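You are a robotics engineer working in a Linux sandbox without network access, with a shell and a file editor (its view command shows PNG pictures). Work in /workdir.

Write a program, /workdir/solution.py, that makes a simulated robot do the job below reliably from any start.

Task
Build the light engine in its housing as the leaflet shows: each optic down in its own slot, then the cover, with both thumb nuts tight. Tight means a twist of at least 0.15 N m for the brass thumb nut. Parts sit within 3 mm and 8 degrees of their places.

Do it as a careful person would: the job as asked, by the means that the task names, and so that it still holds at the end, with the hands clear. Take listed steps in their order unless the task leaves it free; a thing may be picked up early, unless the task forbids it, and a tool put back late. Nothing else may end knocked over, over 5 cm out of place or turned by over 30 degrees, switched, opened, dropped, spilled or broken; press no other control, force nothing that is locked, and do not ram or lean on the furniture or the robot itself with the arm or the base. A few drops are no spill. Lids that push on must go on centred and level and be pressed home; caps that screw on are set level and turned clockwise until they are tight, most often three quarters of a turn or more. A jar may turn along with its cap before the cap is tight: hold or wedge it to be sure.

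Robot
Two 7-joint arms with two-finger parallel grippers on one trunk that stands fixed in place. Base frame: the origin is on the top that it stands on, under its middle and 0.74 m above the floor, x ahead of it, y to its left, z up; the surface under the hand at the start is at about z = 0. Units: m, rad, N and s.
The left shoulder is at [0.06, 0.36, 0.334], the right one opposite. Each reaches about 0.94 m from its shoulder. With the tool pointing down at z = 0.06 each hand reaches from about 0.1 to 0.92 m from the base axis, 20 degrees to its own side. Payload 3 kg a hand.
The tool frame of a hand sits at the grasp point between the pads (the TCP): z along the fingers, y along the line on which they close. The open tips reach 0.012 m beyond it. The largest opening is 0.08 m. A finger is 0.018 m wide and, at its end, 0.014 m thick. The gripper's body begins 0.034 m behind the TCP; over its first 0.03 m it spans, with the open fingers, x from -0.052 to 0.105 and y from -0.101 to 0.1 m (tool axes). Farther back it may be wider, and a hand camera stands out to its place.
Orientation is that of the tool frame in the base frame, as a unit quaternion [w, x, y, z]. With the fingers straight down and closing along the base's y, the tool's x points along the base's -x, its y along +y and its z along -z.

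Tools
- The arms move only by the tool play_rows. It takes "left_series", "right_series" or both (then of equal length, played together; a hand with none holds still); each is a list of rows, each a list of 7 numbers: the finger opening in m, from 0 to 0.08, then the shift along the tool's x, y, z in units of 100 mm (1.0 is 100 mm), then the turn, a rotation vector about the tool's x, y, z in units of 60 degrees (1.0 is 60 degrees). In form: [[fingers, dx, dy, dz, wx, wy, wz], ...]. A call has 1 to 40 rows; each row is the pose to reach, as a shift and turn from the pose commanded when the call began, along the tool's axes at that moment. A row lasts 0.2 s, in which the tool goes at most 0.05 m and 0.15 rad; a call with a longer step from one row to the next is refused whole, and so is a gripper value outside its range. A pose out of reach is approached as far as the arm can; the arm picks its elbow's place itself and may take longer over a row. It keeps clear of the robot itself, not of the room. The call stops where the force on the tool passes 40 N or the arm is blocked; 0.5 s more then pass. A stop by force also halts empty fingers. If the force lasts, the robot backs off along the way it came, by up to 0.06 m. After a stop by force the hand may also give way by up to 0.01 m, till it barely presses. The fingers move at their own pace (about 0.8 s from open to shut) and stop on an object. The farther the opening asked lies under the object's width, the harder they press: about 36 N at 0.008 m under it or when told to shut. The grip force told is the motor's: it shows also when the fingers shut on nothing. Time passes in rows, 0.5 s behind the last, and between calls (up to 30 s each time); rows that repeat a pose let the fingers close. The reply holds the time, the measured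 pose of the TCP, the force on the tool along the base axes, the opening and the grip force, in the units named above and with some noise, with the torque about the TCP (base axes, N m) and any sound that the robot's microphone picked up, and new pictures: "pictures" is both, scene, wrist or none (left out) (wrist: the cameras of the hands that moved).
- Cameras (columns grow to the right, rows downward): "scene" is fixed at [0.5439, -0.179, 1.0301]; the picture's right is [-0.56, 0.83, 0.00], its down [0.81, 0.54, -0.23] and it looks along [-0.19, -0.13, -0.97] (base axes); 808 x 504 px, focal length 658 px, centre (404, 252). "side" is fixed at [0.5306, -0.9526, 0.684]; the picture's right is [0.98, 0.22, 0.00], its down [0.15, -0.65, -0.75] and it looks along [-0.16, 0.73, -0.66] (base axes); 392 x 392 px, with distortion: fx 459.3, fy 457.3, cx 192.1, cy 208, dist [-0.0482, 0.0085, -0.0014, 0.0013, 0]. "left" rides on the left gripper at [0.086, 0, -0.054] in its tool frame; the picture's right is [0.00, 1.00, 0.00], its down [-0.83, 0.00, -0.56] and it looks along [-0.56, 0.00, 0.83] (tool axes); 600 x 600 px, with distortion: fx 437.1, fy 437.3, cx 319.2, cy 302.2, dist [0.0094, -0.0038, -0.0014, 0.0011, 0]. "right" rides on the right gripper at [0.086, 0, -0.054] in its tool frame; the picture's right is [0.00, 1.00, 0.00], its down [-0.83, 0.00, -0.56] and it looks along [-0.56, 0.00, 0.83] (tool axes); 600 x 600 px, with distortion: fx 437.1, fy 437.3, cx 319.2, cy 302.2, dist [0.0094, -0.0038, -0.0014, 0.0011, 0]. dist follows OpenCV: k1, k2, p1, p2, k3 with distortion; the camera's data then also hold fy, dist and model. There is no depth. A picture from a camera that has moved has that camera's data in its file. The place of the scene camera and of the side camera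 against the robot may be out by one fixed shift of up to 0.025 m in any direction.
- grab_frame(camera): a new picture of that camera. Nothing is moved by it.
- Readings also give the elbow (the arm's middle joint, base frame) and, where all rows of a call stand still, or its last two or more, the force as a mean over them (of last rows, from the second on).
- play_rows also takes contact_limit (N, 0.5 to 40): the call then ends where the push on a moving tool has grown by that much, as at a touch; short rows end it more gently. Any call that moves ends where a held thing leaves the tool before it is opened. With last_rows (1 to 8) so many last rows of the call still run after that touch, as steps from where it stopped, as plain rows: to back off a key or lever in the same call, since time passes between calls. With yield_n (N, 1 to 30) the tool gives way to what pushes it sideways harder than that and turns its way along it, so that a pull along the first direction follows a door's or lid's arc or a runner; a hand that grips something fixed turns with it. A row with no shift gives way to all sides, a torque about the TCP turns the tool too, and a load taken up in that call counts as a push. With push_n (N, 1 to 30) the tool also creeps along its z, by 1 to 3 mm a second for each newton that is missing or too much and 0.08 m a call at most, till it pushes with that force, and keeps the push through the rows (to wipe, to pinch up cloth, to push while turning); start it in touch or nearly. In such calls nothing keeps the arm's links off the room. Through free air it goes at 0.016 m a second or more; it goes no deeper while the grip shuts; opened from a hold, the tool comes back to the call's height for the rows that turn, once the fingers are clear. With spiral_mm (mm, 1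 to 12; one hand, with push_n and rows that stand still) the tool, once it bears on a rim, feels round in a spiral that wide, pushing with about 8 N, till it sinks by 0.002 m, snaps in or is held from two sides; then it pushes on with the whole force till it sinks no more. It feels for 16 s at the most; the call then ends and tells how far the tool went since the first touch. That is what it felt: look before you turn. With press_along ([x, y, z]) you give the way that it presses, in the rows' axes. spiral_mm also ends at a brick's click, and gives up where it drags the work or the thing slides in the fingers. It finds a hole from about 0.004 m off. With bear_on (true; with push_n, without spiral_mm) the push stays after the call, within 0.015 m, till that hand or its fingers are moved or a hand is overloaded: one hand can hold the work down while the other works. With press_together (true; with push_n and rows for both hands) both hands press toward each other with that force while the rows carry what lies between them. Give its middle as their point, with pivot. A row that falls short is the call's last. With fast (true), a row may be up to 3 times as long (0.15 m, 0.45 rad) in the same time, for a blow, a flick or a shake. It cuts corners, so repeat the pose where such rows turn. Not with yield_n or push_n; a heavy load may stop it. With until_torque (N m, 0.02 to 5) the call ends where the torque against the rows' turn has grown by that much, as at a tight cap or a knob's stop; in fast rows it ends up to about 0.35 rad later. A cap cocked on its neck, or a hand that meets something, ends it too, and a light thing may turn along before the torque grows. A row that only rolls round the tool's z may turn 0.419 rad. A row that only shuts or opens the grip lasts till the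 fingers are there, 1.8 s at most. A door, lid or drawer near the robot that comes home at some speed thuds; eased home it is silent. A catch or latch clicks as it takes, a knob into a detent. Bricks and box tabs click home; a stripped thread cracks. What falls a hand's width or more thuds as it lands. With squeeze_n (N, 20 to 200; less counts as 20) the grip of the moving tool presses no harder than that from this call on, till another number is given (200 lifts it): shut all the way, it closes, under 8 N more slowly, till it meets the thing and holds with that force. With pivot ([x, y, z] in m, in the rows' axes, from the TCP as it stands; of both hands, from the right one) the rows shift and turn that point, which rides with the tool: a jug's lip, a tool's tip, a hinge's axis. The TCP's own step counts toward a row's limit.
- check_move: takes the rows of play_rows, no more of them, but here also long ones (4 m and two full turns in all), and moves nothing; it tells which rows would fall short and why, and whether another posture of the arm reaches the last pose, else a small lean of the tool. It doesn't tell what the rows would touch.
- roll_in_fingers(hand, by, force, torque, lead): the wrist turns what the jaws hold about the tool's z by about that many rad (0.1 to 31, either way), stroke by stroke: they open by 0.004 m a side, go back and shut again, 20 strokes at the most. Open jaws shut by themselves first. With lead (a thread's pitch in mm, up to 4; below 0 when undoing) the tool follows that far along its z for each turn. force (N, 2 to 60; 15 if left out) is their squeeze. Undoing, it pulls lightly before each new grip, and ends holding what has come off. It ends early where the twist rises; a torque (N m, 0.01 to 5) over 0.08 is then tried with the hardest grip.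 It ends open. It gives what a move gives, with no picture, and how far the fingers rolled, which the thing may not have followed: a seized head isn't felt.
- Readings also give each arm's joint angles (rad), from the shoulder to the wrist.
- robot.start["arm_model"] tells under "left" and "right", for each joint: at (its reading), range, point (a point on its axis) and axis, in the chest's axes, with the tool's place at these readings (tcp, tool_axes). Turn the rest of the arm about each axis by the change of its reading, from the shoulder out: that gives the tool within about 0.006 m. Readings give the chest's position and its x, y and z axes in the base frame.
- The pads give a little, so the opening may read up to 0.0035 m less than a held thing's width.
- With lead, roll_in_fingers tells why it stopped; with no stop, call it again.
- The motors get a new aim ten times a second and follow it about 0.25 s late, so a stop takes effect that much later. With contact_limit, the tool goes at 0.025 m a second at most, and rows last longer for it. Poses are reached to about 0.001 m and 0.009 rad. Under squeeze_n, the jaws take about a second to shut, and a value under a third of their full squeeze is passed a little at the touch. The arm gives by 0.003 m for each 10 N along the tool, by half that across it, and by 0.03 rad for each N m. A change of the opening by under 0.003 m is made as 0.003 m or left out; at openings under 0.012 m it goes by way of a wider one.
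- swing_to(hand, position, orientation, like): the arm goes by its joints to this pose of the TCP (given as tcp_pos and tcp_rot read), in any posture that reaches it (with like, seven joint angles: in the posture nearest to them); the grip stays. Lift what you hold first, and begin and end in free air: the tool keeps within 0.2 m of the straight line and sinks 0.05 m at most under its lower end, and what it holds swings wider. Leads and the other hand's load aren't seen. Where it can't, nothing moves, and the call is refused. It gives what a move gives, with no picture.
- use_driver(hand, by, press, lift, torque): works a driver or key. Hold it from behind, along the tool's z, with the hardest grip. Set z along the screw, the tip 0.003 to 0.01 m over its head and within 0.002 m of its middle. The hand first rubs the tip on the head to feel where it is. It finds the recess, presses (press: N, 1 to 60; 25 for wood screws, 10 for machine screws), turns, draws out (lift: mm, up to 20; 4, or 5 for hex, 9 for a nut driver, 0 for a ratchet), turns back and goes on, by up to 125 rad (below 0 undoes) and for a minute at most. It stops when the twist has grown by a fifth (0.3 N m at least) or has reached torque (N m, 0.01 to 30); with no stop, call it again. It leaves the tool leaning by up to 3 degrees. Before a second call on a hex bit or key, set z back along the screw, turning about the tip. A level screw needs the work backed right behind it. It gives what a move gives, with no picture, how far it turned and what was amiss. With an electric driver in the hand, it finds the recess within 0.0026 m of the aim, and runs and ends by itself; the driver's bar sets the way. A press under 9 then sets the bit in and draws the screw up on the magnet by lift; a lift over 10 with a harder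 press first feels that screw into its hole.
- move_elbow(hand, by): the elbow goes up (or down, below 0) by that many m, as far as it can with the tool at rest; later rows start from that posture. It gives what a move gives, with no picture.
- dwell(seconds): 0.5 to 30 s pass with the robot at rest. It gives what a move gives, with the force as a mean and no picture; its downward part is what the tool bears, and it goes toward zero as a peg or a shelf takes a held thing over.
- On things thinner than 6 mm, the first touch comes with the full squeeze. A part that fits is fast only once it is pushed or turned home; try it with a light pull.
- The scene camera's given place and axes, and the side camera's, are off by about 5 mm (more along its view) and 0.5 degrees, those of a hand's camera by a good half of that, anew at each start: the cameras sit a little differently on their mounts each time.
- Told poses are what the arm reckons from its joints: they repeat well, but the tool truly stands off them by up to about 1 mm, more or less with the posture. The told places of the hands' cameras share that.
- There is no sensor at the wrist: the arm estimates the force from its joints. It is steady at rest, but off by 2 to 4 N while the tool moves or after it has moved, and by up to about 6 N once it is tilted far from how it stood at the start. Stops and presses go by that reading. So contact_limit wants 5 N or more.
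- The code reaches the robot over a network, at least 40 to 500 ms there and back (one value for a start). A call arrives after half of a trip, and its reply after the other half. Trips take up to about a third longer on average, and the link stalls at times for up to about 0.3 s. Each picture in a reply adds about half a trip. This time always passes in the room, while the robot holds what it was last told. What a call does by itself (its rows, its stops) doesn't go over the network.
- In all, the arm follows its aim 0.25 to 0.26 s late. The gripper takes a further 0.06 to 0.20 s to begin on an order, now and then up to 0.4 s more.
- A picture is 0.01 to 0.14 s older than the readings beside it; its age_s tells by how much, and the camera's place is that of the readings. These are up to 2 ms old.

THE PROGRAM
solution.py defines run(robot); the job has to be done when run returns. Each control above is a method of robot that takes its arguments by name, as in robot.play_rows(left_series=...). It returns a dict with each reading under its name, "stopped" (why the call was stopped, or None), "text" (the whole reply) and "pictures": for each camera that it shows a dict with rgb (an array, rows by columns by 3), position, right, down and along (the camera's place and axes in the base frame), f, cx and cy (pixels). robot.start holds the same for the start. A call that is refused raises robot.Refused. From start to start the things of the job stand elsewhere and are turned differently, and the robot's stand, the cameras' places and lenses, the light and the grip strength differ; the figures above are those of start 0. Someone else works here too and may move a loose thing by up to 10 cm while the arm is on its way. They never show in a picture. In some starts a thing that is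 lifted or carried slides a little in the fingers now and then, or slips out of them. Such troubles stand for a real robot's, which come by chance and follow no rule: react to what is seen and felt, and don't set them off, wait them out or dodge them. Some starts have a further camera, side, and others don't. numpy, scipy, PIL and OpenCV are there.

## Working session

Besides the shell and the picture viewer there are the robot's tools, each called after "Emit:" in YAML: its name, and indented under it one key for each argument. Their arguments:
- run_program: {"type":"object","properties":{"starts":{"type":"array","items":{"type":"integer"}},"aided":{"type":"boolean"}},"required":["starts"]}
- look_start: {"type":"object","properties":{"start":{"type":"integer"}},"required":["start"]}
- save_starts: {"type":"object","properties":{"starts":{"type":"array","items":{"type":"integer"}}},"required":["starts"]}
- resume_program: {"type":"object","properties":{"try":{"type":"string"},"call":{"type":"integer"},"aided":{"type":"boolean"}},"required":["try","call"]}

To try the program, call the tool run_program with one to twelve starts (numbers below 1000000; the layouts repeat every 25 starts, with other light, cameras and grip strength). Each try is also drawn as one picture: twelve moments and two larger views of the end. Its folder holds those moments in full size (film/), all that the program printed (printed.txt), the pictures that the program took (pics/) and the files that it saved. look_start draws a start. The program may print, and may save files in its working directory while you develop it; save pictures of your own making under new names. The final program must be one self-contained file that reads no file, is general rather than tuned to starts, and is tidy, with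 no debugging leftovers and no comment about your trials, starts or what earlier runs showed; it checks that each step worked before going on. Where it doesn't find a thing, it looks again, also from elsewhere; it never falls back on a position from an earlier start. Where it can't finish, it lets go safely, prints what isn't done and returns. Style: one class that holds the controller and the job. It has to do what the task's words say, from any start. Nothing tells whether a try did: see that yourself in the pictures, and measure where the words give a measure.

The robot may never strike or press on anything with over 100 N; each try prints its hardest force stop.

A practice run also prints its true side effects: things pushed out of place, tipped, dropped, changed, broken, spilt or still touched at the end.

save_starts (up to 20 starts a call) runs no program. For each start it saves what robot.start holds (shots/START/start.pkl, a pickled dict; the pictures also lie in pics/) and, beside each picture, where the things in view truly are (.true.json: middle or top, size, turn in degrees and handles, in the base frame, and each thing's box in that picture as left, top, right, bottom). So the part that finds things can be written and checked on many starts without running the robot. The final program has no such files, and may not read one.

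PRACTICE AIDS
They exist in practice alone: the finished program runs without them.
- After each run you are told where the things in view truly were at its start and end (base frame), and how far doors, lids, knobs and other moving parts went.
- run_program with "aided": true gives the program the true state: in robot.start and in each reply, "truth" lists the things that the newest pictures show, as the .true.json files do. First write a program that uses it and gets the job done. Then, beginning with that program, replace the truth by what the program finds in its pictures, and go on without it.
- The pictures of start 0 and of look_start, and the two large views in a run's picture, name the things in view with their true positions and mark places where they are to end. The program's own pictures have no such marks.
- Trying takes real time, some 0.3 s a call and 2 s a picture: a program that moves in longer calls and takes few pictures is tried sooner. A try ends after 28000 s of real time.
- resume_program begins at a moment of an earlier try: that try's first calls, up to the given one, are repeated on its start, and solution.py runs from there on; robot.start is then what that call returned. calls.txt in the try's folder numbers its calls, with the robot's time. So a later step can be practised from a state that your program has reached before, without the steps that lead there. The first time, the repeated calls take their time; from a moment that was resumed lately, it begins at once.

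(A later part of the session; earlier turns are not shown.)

View /workdir/view/m1.png

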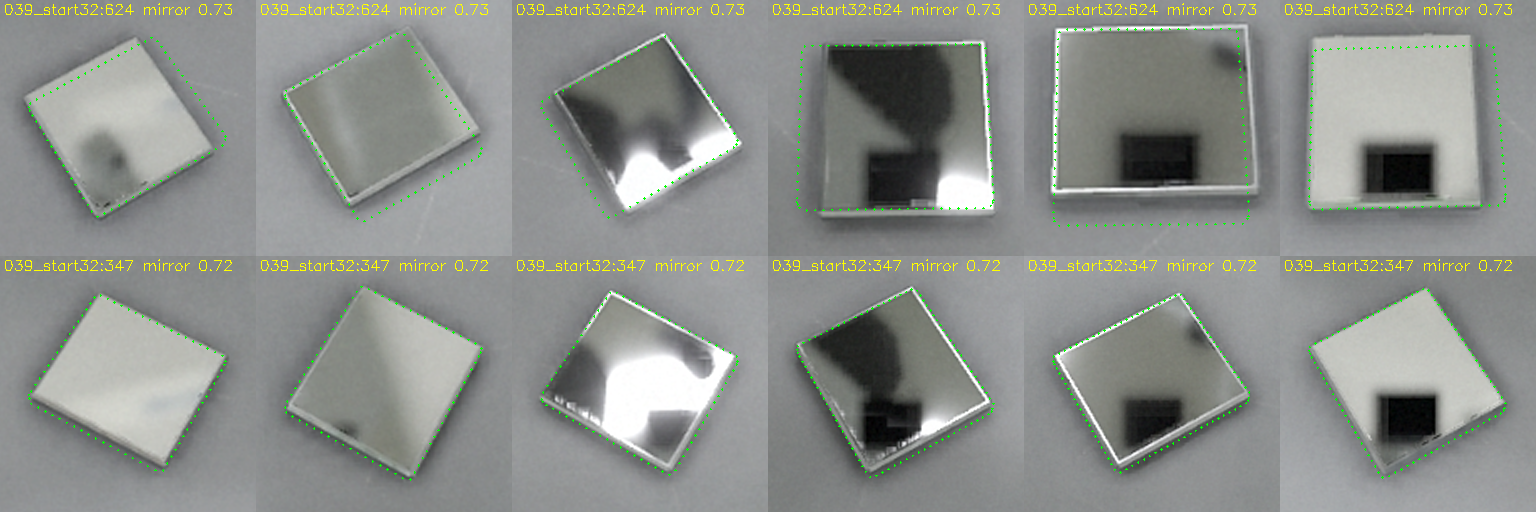

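```bash
cd /workdir && ls && wc -l src/*.py
```

```text
build.py
dev
keep
pics
runs
shots
solution.py
src
start0
view
  185 src/a_geom.py
  230 src/b_shapes.py
  385 src/c_vision.py
  254 src/d_arm.py
  353 src/e_ctrl.py
  504 src/f_job.py
 1911 total
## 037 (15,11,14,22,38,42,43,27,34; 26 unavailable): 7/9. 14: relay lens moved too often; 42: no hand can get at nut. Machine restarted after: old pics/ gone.
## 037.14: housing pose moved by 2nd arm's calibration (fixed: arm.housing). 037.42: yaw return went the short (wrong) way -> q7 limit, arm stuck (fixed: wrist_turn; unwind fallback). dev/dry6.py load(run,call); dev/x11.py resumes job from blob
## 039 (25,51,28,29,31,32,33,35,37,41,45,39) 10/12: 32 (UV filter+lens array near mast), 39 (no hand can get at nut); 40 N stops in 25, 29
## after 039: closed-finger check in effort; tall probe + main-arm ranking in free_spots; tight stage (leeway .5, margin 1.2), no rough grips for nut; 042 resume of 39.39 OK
```

```bash
cd /workdir && cat src/a_geom.py src/b_shapes.py src/c_vision.py
```

```text
"""Builds the light engine: sixteen optics into their slots, the cover, two thumb nuts.

Every thing is described by a few convex solids. These serve to find it in a
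picture, to fit its outline there, and to keep hands and loads clear of it.
Lengths are in millimetres, angles in degrees, poses are 4 x 4 matrices.
"""

from contextlib import suppress
from functools import lru_cache
from itertools import chain, islice, product
from types import SimpleNamespace as Record

import cv2
import numpy as np
from numpy.linalg import inv, norm
from scipy.optimize import least_squares
from scipy.spatial import ConvexHull
from scipy.spatial.transform import Rotation

# ---------------------------------------------------------------- geometry

CORNERS = np.array(list(product((-1.0, 1.0), repeat=3)))
DOWN = np.diag([-1.0, 1.0, -1.0, 1.0])


def shift(x=0.0, y=0.0, z=0.0):
    pose = np.eye(4)
    pose[:3, 3] = x, y, z
    return pose


def turn(axis, degrees):
    i, j = {"x": (1, 2), "y": (2, 0), "z": (0, 1)}[axis]
    cos, sin = np.cos(np.radians(degrees)), np.sin(np.radians(degrees))
    pose = np.eye(4)
    pose[i, i], pose[i, j], pose[j, i], pose[j, j] = cos, -sin, sin, cos
    return pose


def level(x, y, z=0.0, yaw=0.0):
    return shift(x, y, z) @ turn("z", yaw)


def nudge(step):
    """The pose of a shift and a rotation vector, given as six numbers."""
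    pose = shift(*step[:3])
    pose[:3, :3] = Rotation.from_rotvec(step[3:], degrees=True).as_matrix()
    return pose


def step_of(pose):
    return np.r_[pose[:3, 3], Rotation.from_matrix(pose[:3, :3]).as_rotvec(degrees=True)]


def between(start, goal, pace=40.0):
    """Poses along the straight way to the goal, one for each row of a move."""
    step = step_of(inv(start) @ goal)
    count = int(max(norm(step[:3]) / pace, norm(step[3:]) / 8)) + 1
    return [start @ nudge(step * (index + 1) / count) for index in range(count)]


def carry(pose, points):
    return np.asarray(points) @ pose[:3, :3].T + pose[:3, 3]


def unit(vectors):
    return vectors / np.sqrt(np.square(vectors).sum(axis=-1, keepdims=True) + 1e-18)


def yaw_of(pose):
    return np.degrees(np.arctan2(pose[1, 0], pose[0, 0]))


def slant(pose):
    return np.degrees(np.arccos(np.clip(pose[2, 2], -1, 1)))


def distance(a, b):
    return norm(a[:3, 3] - b[:3, 3])


def angle(a, b):
    return np.degrees(np.arccos(np.clip((np.sum(a[:3, :3] * b[:3, :3]) - 1) / 2, -1, 1)))


def boxes_of(shape, pose):
    """Boxes are a pair of arrays: their poses and their half sizes."""
    return pose @ shape.frames, shape.halves


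def joined(groups):
    groups = [(np.zeros((0, 4, 4)), np.zeros((0, 3))), *groups]
    return np.concatenate([g[0] for g in groups]), np.concatenate([g[1] for g in groups])


def lowest(frames, halves):
    return np.min(frames[:, 2, 3] - np.sum(np.abs(frames[:, 2, :3]) * halves, axis=1))


def clearance(these, those, enough=40.0):
    """A lower bound of the gap between two sets of boxes, by separating axes."""
    (frames_a, halves_a), (frames_b, halves_b) = these, those
    apart = frames_a[:, None, :3, 3] - frames_b[None, :, :3, 3]
    outside = np.abs(np.einsum("abi,bij->abj", apart, frames_b[:, :3, :3])) - halves_b
    rough = norm(np.maximum(outside, 0), axis=2) - norm(halves_a, axis=1)[:, None]
    a, b = np.nonzero(rough < enough)
    if not len(a):
        return enough
    axes_a, axes_b = frames_a[a, :3, :3], frames_b[b, :3, :3]
    rows_a, rows_b = axes_a.transpose(0, 2, 1), axes_b.transpose(0, 2, 1)
    crossed = np.cross(rows_a[:, :, None], rows_b[:, None]).reshape(-1, 9, 3)
    axes = np.concatenate([rows_a, rows_b, unit(crossed + 1e-7)], axis=1)
    gaps = (np.abs(axes @ apart[a, b, :, None])
            - np.abs(axes @ axes_a) @ halves_a[a, :, None]
            - np.abs(axes @ axes_b) @ halves_b[b, :, None])
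    return min(enough, gaps.max(axis=(1, 2)).min())


def laid(form, pose, height=0.0):
    """The nearest pose in which a shape lies at rest on a level surface."""
    facets = ConvexHull(form.points - form.middle).equations
    axis = np.argmax(np.abs(pose[2, :3]))
    base = pose[:3, :3] @ facets[np.argmax(facets[:, axis] / facets[:, 3] * pose[2, axis]), :3]
    middle = carry(pose, form.middle)
    lean = unit(np.cross(base, (0, 0, -1))) * np.degrees(np.arccos(min(-base[2], 1)))
    pose = nudge([*middle, *lean]) @ shift(*-middle) @ pose
    return shift(z=height - carry(pose, form.points)[:, 2].min()) @ pose


def grounded(form, pose):
    """The pose with the same turn in which a shape touches the table with its middle over the origin."""
    return shift(*-carry(pose, form.middle)[:2], -carry(pose, form.points)[:, 2].min()) @ pose


def rests_of(form):
    """The six ways in which a shape can lie on the table: upright first, upside down last."""
    turns = [turn(axis, degrees) for axis, degrees in zip("xxxyyx", (0, 90, -90, 90, -90, 180))]
    return [laid(form, pose @ shift(*-form.middle)) for pose in turns]


def tipped(form, rest):
    """A way to lie and, for a stubby shape, the poses on an edge from which it drops into it."""
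    size = np.ptp(carry(rest, form.points), axis=0)
    leans = product("xy", (-13, 13)) if size.min() > .55 * size[2] else ()
    leaning = [turn(axis, degrees) @ rest for axis, degrees in leans]
    return [shift(z=-carry(pose, form.points)[:, 2].min()) @ pose for pose in (rest, *leaning)]


def sunk(form, pose, covered):
    """The pose in which a shape that sinks straight down meets a box or the table."""
    while (gap := min(lowest(*boxes_of(form, pose)), clearance(boxes_of(form, pose), covered))) > .5:
        pose = shift(z=-gap) @ pose
    return pose


def top_foremost(form, pose, before):
    """Of the two ends of a plain plate that has toppled, takes the one for its top that likely is."""
    way = carry(pose, form.middle) - carry(before, form.middle)
    if pose[:3, 2] @ (before[:3, 2] + .5 * unit(way * (1, 1, 0))) > 0:
        return pose
    return pose @ shift(*2 * form.middle) @ turn("x", 180)


def rests_on(form, pose, covered, leeway):
    """Tells whether a shape could lie so: it touches the table or a box and cuts into neither."""
    frames, halves = boxes_of(form, pose)
    height = carry(pose, form.points)[:, 2].min()
    large = [array[covered[1].max(axis=1) > 8] for array in covered]
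    return (min(height, clearance((frames, form.cores), large) + 1) > -leeway
            and min(height, clearance((frames, halves), covered)) < leeway)


def blocked(eye, points, boxes, margin=0.0):
    """Tells for each box and each point whether the box stands between it and the eye."""
    result = np.zeros((len(boxes[0]), len(points)), bool)
    rays = (points - eye).T
    for row, frame, half in zip(result, *boxes):
        origin = ((eye - frame[:3, 3]) @ frame[:3, :3])[:, None]
        pace = 1 / (frame[:3, :3].T @ rays + 1e-9)
        middle, spread = -origin * pace, (half + margin)[:, None] * np.abs(pace)
        enters, leaves = (middle - spread).max(axis=0), (middle + spread).min(axis=0)
        row[:] = (enters < leaves) & (enters < 1) & (leaves > 0)
    return result


# ---------------------------------------------------------------- shapes

# Colours are ratios to the colour of the table.
BLACK, DARK, GREY, WHITE = (.22, .22, .22), (.4, .4, .4), (.85, .87, .85), (1.45, 1.45, 1.45)
SILVER, GLASS, CYAN = (1.3, 1.32, 1.28), (1.2, 1.3, 1.3), (1.25, 1.38, 1.4)
BEIGE, BRASS = (1.2, 1.15, 1.05), (1.65, 1.3, .48)
RED, GREEN, BLUE = (1.25, .28, .28), (.28, .8, .36), (.25, .45, .95)
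ORANGE, PINK = (1.1, .5, .25), (1.4, .65, .9)
YELLOW, PURPLE = (1.4, 1.15, .25), (.65, .35, 1.0)


def solid(frame, half, points, colour, outline):
    """outline tells what shows of the solid's outline: None, all of it ("plain"),
    its long "sides", or the long sides of "bright" paint on a darker ground.
    """
    return Record(frame=frame, half=np.array(half, float), points=carry(frame, points),
                  colour=colour, outline=outline, round=len(points) > 24)


def block(xs, ys, zs, colour=GREY, outline=None, bevel=0.0, at=np.eye(4)):
    low, high = np.sort([xs, ys, zs]).T
    half = (high - low) / 2
    points = np.concatenate([CORNERS * (half - bevel * (1 - axis)) for axis in np.eye(3)])
    return solid(at @ shift(*(low + half)), half, np.unique(points, axis=0), colour, outline)


def drum(radius, zs, colour=GREY, outline=None, at=np.eye(4)):
    half = (zs[1] - zs[0]) / 2
    points = [(radius * np.cos(a), radius * np.sin(a), z)
              for a in np.radians(np.arange(0, 360, 10)) for z in (-half, half)]
    return solid(at @ shift(z=zs[0] + half), (radius, radius, half), points, colour, outline)


def column(radius, zs, at=np.eye(4)):
    """An eight-sided stand-in for a round obstacle."""
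    return [block(span(2 * radius), span(.83 * radius), zs, at=at @ turn("z", yaw))
            for yaw in (0, 45, 90, 135)]


def span(size):
    return -size / 2, size / 2


def shape(solids, period=360):
    """period is the turn about z after which the shape looks the same; 0 if it is round."""
    points = np.concatenate([s.points for s in solids])
    return Record(solids=solids, period=period, points=points,
                  tint=max((s.colour for s in solids if s.outline == "plain"), key=np.ptp, default=GREY),
                  middle=(points.min(axis=0) + points.max(axis=0)) / 2,
                  frames=np.array([s.frame for s in solids]),
                  halves=np.array([s.half for s in solids]),
                  cores=np.array([s.half * ((.7, .7, 1) if s.round else 1) for s in solids]))


# Flat optics: width, thickness and colour.
PLATES = {
    "red panel": (28, 6, RED), "green panel": (28, 6, GREEN), "blue panel": (28, 6, BLUE),
    "mirror": (42, 5, SILVER), "relay lens": (28, 6, ORANGE),
    "pink splitter": (42, 5, PINK), "yellow splitter": (42, 5, YELLOW),
    "lens array": (36, 6, GLASS), "ultraviolet filter": (36, 5, PURPLE),
    "condenser": (36, 8, BLACK), "converter": (36, 8, BRASS),
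}
FLOOR, GUIDE_TOP, POST_TOP, STUD_TOP = 12.0, 27.0, 50.5, 63.0
COVER_THICKNESS = 4.0
SURFACES = (0, COVER_THICKNESS, 8, FLOOR, POST_TOP + COVER_THICKNESS)
# A nut meets its thread at this height over the cover; it is held at NUT_PINCH over its foot.
THREAD_HEIGHT, THREAD_PITCH, NUT_PINCH = 4.8, .8, 16.5

# The leaflet's steps in order, each with its place in the housing. The housing's
# origin lies under the prism; x runs away from the lamp, y away from the objective.
STEPS = [
    ("prism", level(0, 0, FLOOR)),
    ("red panel", level(24, 0, FLOOR, 90)),
    ("green panel", level(0, 24, FLOOR)),
    ("blue panel", level(-24, 0, FLOOR, 90)),
    ("mirror", level(-53, 0, FLOOR, -45)),
    ("mirror", level(53, 0, FLOOR, 45)),
    ("mirror", level(53, 68, FLOOR, -45)),
    ("relay lens", level(53, 34, FLOOR)),
    ("pink splitter", level(0, 68, FLOOR, -45)),
    ("yellow splitter", level(-53, 68, FLOOR, -45)),
    ("lens array", level(-170, 68, FLOOR, 90)),
    ("lens array", level(-146, 68, FLOOR, 90)),
    ("ultraviolet filter", level(-194, 68, FLOOR, 90)),
    ("condenser", level(-96, 68, FLOOR, 90)),
    ("converter", level(-122, 68, FLOOR, 90)),
    ("objective", level(0, -53, FLOOR)),
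    ("cover", level(-62, 68, POST_TOP)),
    ("nut", level(-211, 68, POST_TOP + COVER_THICKNESS)),
    ("nut", level(87, 68, POST_TOP + COVER_THICKNESS)),
]
OPTICS = 16

# The rack has a holder made to measure for each flat optic.
RACK_ROWS = {
    -33: ("mirror", "green panel", "lens array", "pink splitter", "relay lens",
          "ultraviolet filter", "mirror"),
    33: ("condenser", "red panel", "yellow splitter", "lens array", "blue panel",
         "mirror", "converter"),
}
HOLDERS = [(name, level(x, 32 * (index - 3), 8))
           for x, row in RACK_ROWS.items() for index, name in enumerate(row)]


def guides(width, thickness, height, at, colour):
    return [block((side * (width / 2 - 3.7), side * (width / 2 + 3.3)), span(thickness + 6.6),
                  (0, height), colour, at=at) for side in (-1, 1)]


def plate_solids(name, at=np.eye(4)):
    width, thickness, colour = PLATES[name]
    if "panel" in name:
        windows = [block(span(19), (y, y), (11, 26), WHITE, "sides", at=at) for y in span(thickness + .2)]
        return [block(span(width), span(thickness), (0, 37), WHITE, "plain", 1.3, at),
                block(span(18), span(4.6), (35, 51), colour, "plain", 1, at), *windows]
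    return [block(span(width), span(thickness), (0, 38), colour, "plain", .8, at)]


def housing_shape():
    solids = [block((-232, 109), (37, 99), (0, 8), WHITE, bevel=1.2),
              block((-82, 82), (-75, 37), (0, 8), WHITE, bevel=1.2),
              block((-219, 96), (41, 95), (8, FLOOR), DARK),
              block((-79, 79), (-33, 41), (8, FLOOR), DARK),
              block((-26, 26), (-75, -33), (8, FLOOR), DARK, "plain", .5)]
    walls = [((-219, 96), (92, 95)), ((-219, -76), (41, 44)), ((76, 96), (41, 44)),
             ((-79, -76), (-33, 41)), ((76, 79), (-33, 41)),
             ((-79, -27), (-33, -30)), ((27, 79), (-33, -30))]
    solids += [block(xs, ys, (FLOOR, 22), BLACK) for xs, ys in walls]
    beams = [((-189, -176), (67, 69), WHITE), ((-164, -152), (67, 69), WHITE),
             ((-140, -129), (67, 69), WHITE), ((-115, -103), (67, 69), WHITE),
             ((-89, -62), (67, 69), WHITE), ((-44, -9), (67, 69), YELLOW),
             ((9, 44), (67, 69), RED), ((-54, -52), (9, 59), BLUE), ((-1, 1), (30, 59), GREEN),
             ((52, 54), (9, 28), RED), ((52, 54), (40, 59), RED),
             ((-44, -30), (-1, 1), BLUE), ((30, 44), (-1, 1), RED)]
    solids += [block(xs, ys, (FLOOR + .1, FLOOR + .1), colour, "bright") for xs, ys, colour in beams]
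    for name, place in STEPS:
        if name in PLATES:
            width, thickness, colour = PLATES[name]
            solids += guides(width, thickness, GUIDE_TOP - FLOOR, place, DARK)
            if colour is not BLACK:
                solids.append(block(span(width), span(thickness + 3), (.2, .2), colour, "bright", at=place))
        elif name == "nut":
            foot = shift(*place[:2, 3])
            solids += [drum(6.5, (FLOOR, POST_TOP), DARK, at=foot),
                       drum(2.5, (POST_TOP, STUD_TOP), SILVER, at=foot)]
    solids += guides(44, 5, 12, level(0, -25, FLOOR), DARK)
    solids += [block((8.3, 16.3), (8.3, 16.3), (FLOOR, 19), DARK, at=turn("z", yaw))
               for yaw in (0, 90, 180, 270)]
    return shape(solids)


def rack_shape():
    solids = [block(span(128), span(224), (0, 8), BEIGE, "plain", 1.2)]
    for name, place in HOLDERS:
        solids += guides(*PLATES[name][:2], 9, place, BEIGE)
    return shape(solids)


@lru_cache(maxsize=256)
def hand_shape(gap):
    """The gripper in the tool frame: the fingers first, then its body and camera."""
    fingers = [block(span(width), (side * (gap / 2 + inner), side * (gap / 2 + outer)), zs)
               for side in (-1, 1)
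               for width, inner, outer, zs in ((18, 0, 14.5, (-7, 12)), (19, 8, 20, (-15, -7)),
< truncated lines 350-555 >
...s(red) < .3), (yellow < .08) & (np.abs(light) < .25)
        maps.append(np.pad(np.dstack([paper, table])[1:-1, 1:-1], ((1, 1), (1, 1), (0, 0))))
    best = np.array([-60.0, 190, 0, 0])
    for scale in (1, .4, .15, .05):
        trials = best + scale * dice.standard_normal((1000, 4)) * (80, 60, 0, 8)
        points = np.array([carry(housing @ level(*trial), spots) for trial in trials])
        paper, table = np.moveaxis(sum(colours_at(np.float32(marks), project(view, points))
                                       for view, marks in zip(views, maps)), -1, 0)
        best = trials[np.argmax(np.where(on_sheet, paper - .5 * table, -paper).sum(axis=1))]
    return housing @ level(*best)


def outline_samples(view, form, pose, covered):
    """Visible points on the outlines of a shape's solids, with their outward normals."""
    points, tangents, owners = [], [], []
    for index, piece in enumerate(form.solids):
        if not piece.outline:
            continue
        corners = project(view, carry(pose, piece.points))
        ring = cv2.convexHull(corners.astype(np.float32), returnPoints=False)[:, 0]
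        starts, ends = piece.points[ring], piece.points[np.roll(ring, -1)]
        lengths = norm(ends - starts, axis=1)
        pitch = 4 * distance(pose @ piece.frame, view.frame) / view.fx
        marks = np.arange(pitch / 2, lengths.sum(), pitch)
        side = np.searchsorted(np.cumsum(lengths), marks)
        share = ((np.cumsum(lengths)[side] - marks) / lengths[side])[:, None]
        keep = (lengths[side] > 11.5) | (piece.outline == "plain")
        points.append((starts[side] * share + ends[side] * (1 - share))[keep])
        tangents.append(unit(ends - starts)[side][keep])
        owners.append(np.full(keep.sum(), index))
    points, tangents, owners = map(np.concatenate, (points, tangents, owners))
    world, eye = carry(pose, points), view.frame[:3, 3]
    pixels = project(view, world)
    normals = unit(project(view, carry(pose, points + tangents)) - pixels)[:, ::-1] * (1, -1)
    own = blocked(eye, world, boxes_of(form, pose), -.05)
    own[owners, np.arange(len(owners))] = False
    keep = inside(view, pixels) & ~own.any(axis=0) & ((world - eye) @ view.frame[:3, 2] > 20)
    keep[keep] = ~blocked(eye, world[keep] + 2 * unit(eye - world[keep]), covered, .5).any(axis=0)
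    return Record(points=points[keep], tangents=tangents[keep], pixels=pixels[keep], normals=normals[keep],
                  outlines=np.array([s.outline for s in form.solids])[owners[keep]],
                  colours=np.array([s.colour for s in form.solids])[owners[keep]])


def same_hue(seen, painted):
    """Tells where colours in a picture may be those of a paint, in light or in shade."""
    seen, painted = tones(seen)[..., 1:], tones(painted)[..., 1:]
    return np.min([norm(seen - depth * painted, axis=-1) for depth in np.arange(.4, 1.9, .2)], axis=0) < .4


def hues_agree(view, samples, tint):
    """Tells for each sample whether the solid's hue or the shape's tint shows just inside the outline."""
    inner = samples.pixels[:, None] - np.c_[2:5] * samples.normals[:, None]
    seen = colours_at(view.image, inner).mean(axis=1) / view.table
    return same_hue(seen, samples.colours) | same_hue(seen, tint) | (samples.outlines != "plain")


def edge_strengths(view, samples, offsets):
    """How sharply the picture changes at each offset along each sample's normal."""
    reach = np.r_[offsets[0] - 1, offsets[0] - .5, offsets, offsets[-1] + .5, offsets[-1] + 1]
    line = samples.pixels[:, None] + reach[:, None] * samples.normals[:, None]
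    along = (samples.normals[:, ::-1] * (1, -1))[:, None]
    profile = np.mean([colours_at(view.image, line + k * along) for k in (-2, -1, 0, 1, 2)], axis=0)
    profile = np.sqrt(profile / view.table + .1)
    change = profile[:, :-4] - profile[:, 4:]
    lighter = change.mean(axis=2)
    strength = np.sqrt(lighter ** 2 + 2 * np.sum((change - lighter[..., None]) ** 2, axis=2))
    return np.where((samples.outlines == "bright")[:, None] & (lighter < 0), 0, strength)


def edge_peaks(strength, offsets):
    """The exact offset of each local maximum, and its worth from 0 to 1."""
    before, here, after = strength[:, :-2], strength[:, 1:-1], strength[:, 2:]
    peak = (here >= before) & (here > after) & (here > .012)
    exact = offsets[1:-1] + .25 * (before - after) / np.minimum(before - 2 * here + after, -1e-6) * peak
    rival = cv2.dilate(here, np.ones((1, 13), np.uint8))
    return exact, peak * here / (here + .03) * np.sqrt(here / (rival + 1e-6))


def fit(views, form, pose, slack, covered):
    """Moves a shape until its outline lies on the edges in the pictures.

    slack holds the doubt about the pose along and about the base axes. In the result,
    support is the part of the outline that met an edge, share the part that met an
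    unexplained edge of the right hue, and proof grows with the length of these.
    """
    pivot, slack = shift(*carry(pose, form.middle)), np.asarray(slack, float)
    dice = np.random.default_rng(0)
    step, result = np.zeros(6), Record(pose=pose, support=0.0, proof=0.0, share=0.0, count=0, matches=[])
    for stage in range(4):
        current = pivot @ nudge(step * slack) @ inv(pivot) @ pose
        seen = [(v, outline_samples(v, form, current, joined([covered, v.robot]))) for v in views]
        seen = [(view, samples) for view, samples in seen if len(samples.points)]
        if sum(len(samples.points) for _, samples in seen) < 12:
            return result
        moves = [pivot @ nudge((step + .01 * e) * slack) @ inv(pivot) @ pose for e in np.eye(6)]
        slopes = np.concatenate([
            np.stack([np.sum((project(view, carry(m, s.points)) - s.pixels) * s.normals, axis=1)
                      for m in moves], axis=1) * 100 for view, s in seen])
        spread = (1.0, .3, 0, 0)[stage]
        reach = int(np.clip(2.5 * spread * norm(slopes, axis=1).max(), 6, 60))
        offsets = np.arange(-reach, reach + .1, .5)
        exact, worth = edge_peaks(np.concatenate([edge_strengths(*pair, offsets) for pair in seen]), offsets)
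        rows, change = np.arange(len(worth)), np.zeros(6)
        for scale, blur in ((spread, 1.8), (spread / 3, 1.2), (spread / 8, .8)) if spread else ():
            field = np.max([np.roll(worth, k, axis=1) * np.exp(-(k / 2 / blur) ** 2 / 2)
                            for k in range(-8, 9)], axis=0)
            field[:, [0, -1]] = 0
            trials = np.vstack([change, change + scale * dice.standard_normal((3000, 6))])
            some = rows[::len(rows) // 300 + 1]
            cells = np.clip(np.round(2 * (trials @ slopes[some].T + reach)) - 1, 0, worth.shape[1] - 1)
            merit = field[some, cells.astype(int)].mean(axis=1)
            change = trials[np.argmax(merit - .004 * np.sum((step + trials)[:, slack > 0] ** 2, axis=1))]
        for width in (1.5, 1.0, .7, .7):
            misses = exact - (slopes @ change)[:, None]
            best = np.argmax(worth * np.exp(-(misses / (2 * width)) ** 2 / 2), axis=1)
            miss, target = misses[rows, best], exact[rows, best]
            weight = worth[rows, best] / (1 + (miss / width) ** 2) ** 2
            normal = slopes.T @ (slopes * weight[:, None]) + np.eye(6)
            change = np.linalg.solve(normal, slopes.T @ (weight * target) - step)
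        step = step + change
    met = (np.abs(miss) < 1.2) & (worth[rows, best] > .3)
    cuts = np.cumsum([len(samples.points) for _, samples in seen])[:-1]
    matches = [Record(view=view, points=s.points[ok], normals=s.normals[ok],
                      pixels=(s.pixels + offset[:, None] * s.normals)[ok])
               for (view, s), ok, offset in zip(seen, np.split(met, cuts), np.split(target, cuts))]
    telling = [1 - colours_at(view.mask, s.pixels[None])[0] for view, s in seen]
    sure = np.array([weight @ (ok & hues_agree(*pair, form.tint))
                     for weight, ok, pair in zip(telling, np.split(met, cuts), seen)])
    told = np.array([weight.sum() for weight in telling])
    share = .7 * sure.sum() / (told.sum() + 10) + .3 * np.min((sure + 5) / (told + 8))
    return Record(pose=pivot @ nudge(step * slack) @ inv(pivot) @ pose, support=met.mean(),
                  proof=told.sum() * (share - .45), share=share, count=len(met), matches=matches)


def convincing(form, found):
    """A grey shape needs more of its outline met than a coloured one, as chance gives it more."""
    return found.share > (.5 if np.ptp(form.tint) > .3 else .6)


def masked(view, filled, framed):
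    """A view that disregards the filled boxes and makes little of the edges of the framed ones."""
    mask = np.zeros(view.image.shape[:2], np.float32)
    for (frames, halves), fill in ((framed, False), (filled, True)):
        for frame, half in zip(frames, 1.03 * halves + .5 if fill else halves):
            corners = carry(frame, CORNERS * half)
            if carry(inv(view.frame), corners)[:, 2].min() < 10:
                continue
            pixels = np.round(project(view, corners)).astype(np.int32)
            if fill:
                cv2.fillConvexPoly(mask, cv2.convexHull(pixels), 1)
            else:
                cv2.polylines(mask, [pixels[[0, 1, 3, 2, 0, 4, 5, 1, 3, 7, 5, 4, 6, 2, 6, 7]]], False, .7, 3)
    return Record(**{**vars(view), "mask": mask})


def edge_maps(view, colour, blur):
    """For each of eight directions, how near each pixel lies to an edge of the colour across it."""
    ratios = cv2.GaussianBlur(view.image, (0, 0), 1) / view.table
    telling = cv2.dilate(np.float32(same_hue(ratios, colour)), np.ones((7, 7))) * (1 - view.mask)
    down, right = np.gradient(np.sqrt(ratios + .1), axis=(0, 1))
    straight, skew = (cv2.GaussianBlur(term.sum(axis=2), (0, 0), 1.5)
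                      for term in (right ** 2 - down ** 2, 2 * right * down))
    strength, direction = np.hypot(straight, skew) * telling, np.arctan2(skew, straight) / 2
    maps = []
    for way in np.arange(8) * np.pi / 8:
        edges = strength / (strength + 6e-5) * np.exp(-(np.sin(direction - way) / .3) ** 2)
        near = cv2.GaussianBlur(cv2.dilate(edges, np.ones((int(blur) | 1,) * 2, np.uint8)), (0, 0), .6 * blur)
        maps.append((near - .7 * cv2.blur(near, (int(12 * blur),) * 2)) * (1 - view.mask))
    return np.pad(np.float32(maps)[:, 1:-1, 1:-1], ((0, 0), (1, 1), (1, 1)))


def rough_poses(views, form, centre, covered, turns, count):
    """Poses round a centre, turned in any of the given ways, whose outline lies near edges."""
    poses = [grounded(form, pose) for pose in turns]
    tiles = carry(shift(*centre[:2]), list(product((-80, 0, 80), (-80, 0, 80), [10])))
    grid = np.array(list(product(range(-38, 40, 4), range(-38, 40, 4), (-10, -2, 3, 9, 17, 44))))
    merits = np.zeros((len(tiles), len(poses), len(grid)), np.float32)
    for view in views:
        maps = edge_maps(view, form.solids[0].colour, 2.5 * view.fx / norm(view.frame[:3, 3] - centre))
        stride, strokes = (1, maps.shape[2]), []
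        for pose in poses:
            samples = outline_samples(view, form, shift(*centre[:2]) @ pose, joined([]))
            some = np.arange(24) * len(samples.points) // 24
            strokes.append(carry(pose, [samples.points[some], (samples.points + samples.tangents)[some]]))
        for tile, merit in zip(tiles, merits):
            starts, ends = np.moveaxis(project(view, tile + strokes), 1, 0)
            x, y = np.moveaxis(ends - starts, -1, 0)
            ways = np.round(np.arctan2(x, -y) * 8 / np.pi).astype(int) % 8
            offsets = np.round(starts - project(view, tile)).astype(int) @ stride + ways * maps[0].size
            anchors = np.round(project(view, tile + grid)).astype(int)
            seen, anchors = inside(view, anchors, 20), anchors @ stride
            for row, offset in zip(merit, offsets):
                row += maps.take(offset[:, None] + anchors, mode="clip").mean(axis=0) * seen
    best, spots = merits.max(axis=2), []
    for tile, index in zip(*np.unravel_index(np.argsort(-best, axis=None)[:3000], best.shape)):
        spot = tiles[tile] + grid[merits[tile, index].argmax()]
        if len(spots) < count and sum(norm((spot - other)[:2]) < 12 for other in spots) < 4:
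            if rests_on(form, shift(*spot) @ poses[index], covered, 7):
                spots.append(spot)
                yield shift(*spot) @ poses[index]


def any_poses(views, form, centre, covered):
    """Rough poses of a shape that has fallen: lying flat, or turned any way."""
    flat = [turn("z", yaw) @ rest for rest in rests_of(form) for yaw in range(0, 360, 8)]
    leaning = [nudge([0, 0, 0, *spin]) for spin in Rotation.random(2000, 0).as_rotvec(degrees=True)]
    return [*rough_poses(views, form, centre, covered, flat, 12),
            *rough_poses(views, form, centre, covered, leaning, 24)]


def settle(views, form, guesses, covered):
    """The best fit from any of the guesses, also tried in the quarter turns that look alike."""
    def best(poses, slack, earlier=()):
        fits = [*earlier, *(fit(views, form, pose, slack, covered) for pose in poses)]
        return sorted((found for found in fits if rests_on(form, found.pose, covered, 2.5)),
                      key=lambda found: -found.proof)

    def flat(poses):
        poses = (laid(form, pose, height) for pose in poses for height in SURFACES)
        return [pose for pose in poses if rests_on(form, pose, covered, 1)]

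    size = np.ptp(form.points, axis=0)
    turns = [nudge([*form.middle, *quarter.as_rotvec(degrees=True)]) @ shift(*-form.middle)
             for quarter in Rotation.create_group("O") if np.abs(np.abs(quarter.apply(size)) - size).max() < 11]
    dice, slack = np.random.default_rng(0), np.array([2, 2, 2.5, *[min(6, 400 / size.max())] * 3])
    fits = best(flat(guesses), slack * (1, 1, .2, .1, .1, 1), best(guesses, 1.3 * slack))
    fits = best([found.pose for found in fits[:6]], slack, fits)
    for _ in range(3):
        jolts = [shift(*form.middle) @ nudge(dice.normal(0, 1.3 * slack)) @ shift(*-form.middle)
                 for _ in range(8)]
        fits = best([found.pose @ jolt for found in fits[:2] for jolt in jolts], slack, fits)
        others = [found.pose @ other for found in fits[:1] for other in turns]
        fits = best(flat(others), slack * (1, 1, .2, .1, .1, 1), best(others, slack, fits))
    return (*best([found.pose for found in fits[:6]], .3 * slack), Record(pose=None, share=0.0, proof=0.0))[0]


def right_way_up(views, form, pose):
    """Corrects the pose of a lying objective: its foot is on top if it hides the ring's ribs."""
    over = shift(*form.middle) @ turn("y", 180) @ shift(*-form.middle)
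    upright = max(pose, pose @ over, key=lambda way: way[2, 2])
    lines = carry(upright, RIB_LINES)
    at_foot, beside = sum(np.diff(colours_at(view.image, project(view, lines)).mean(axis=2)).std(axis=1)
                          for view in views)
    return upright if at_foot > .55 * beside else upright @ over
```

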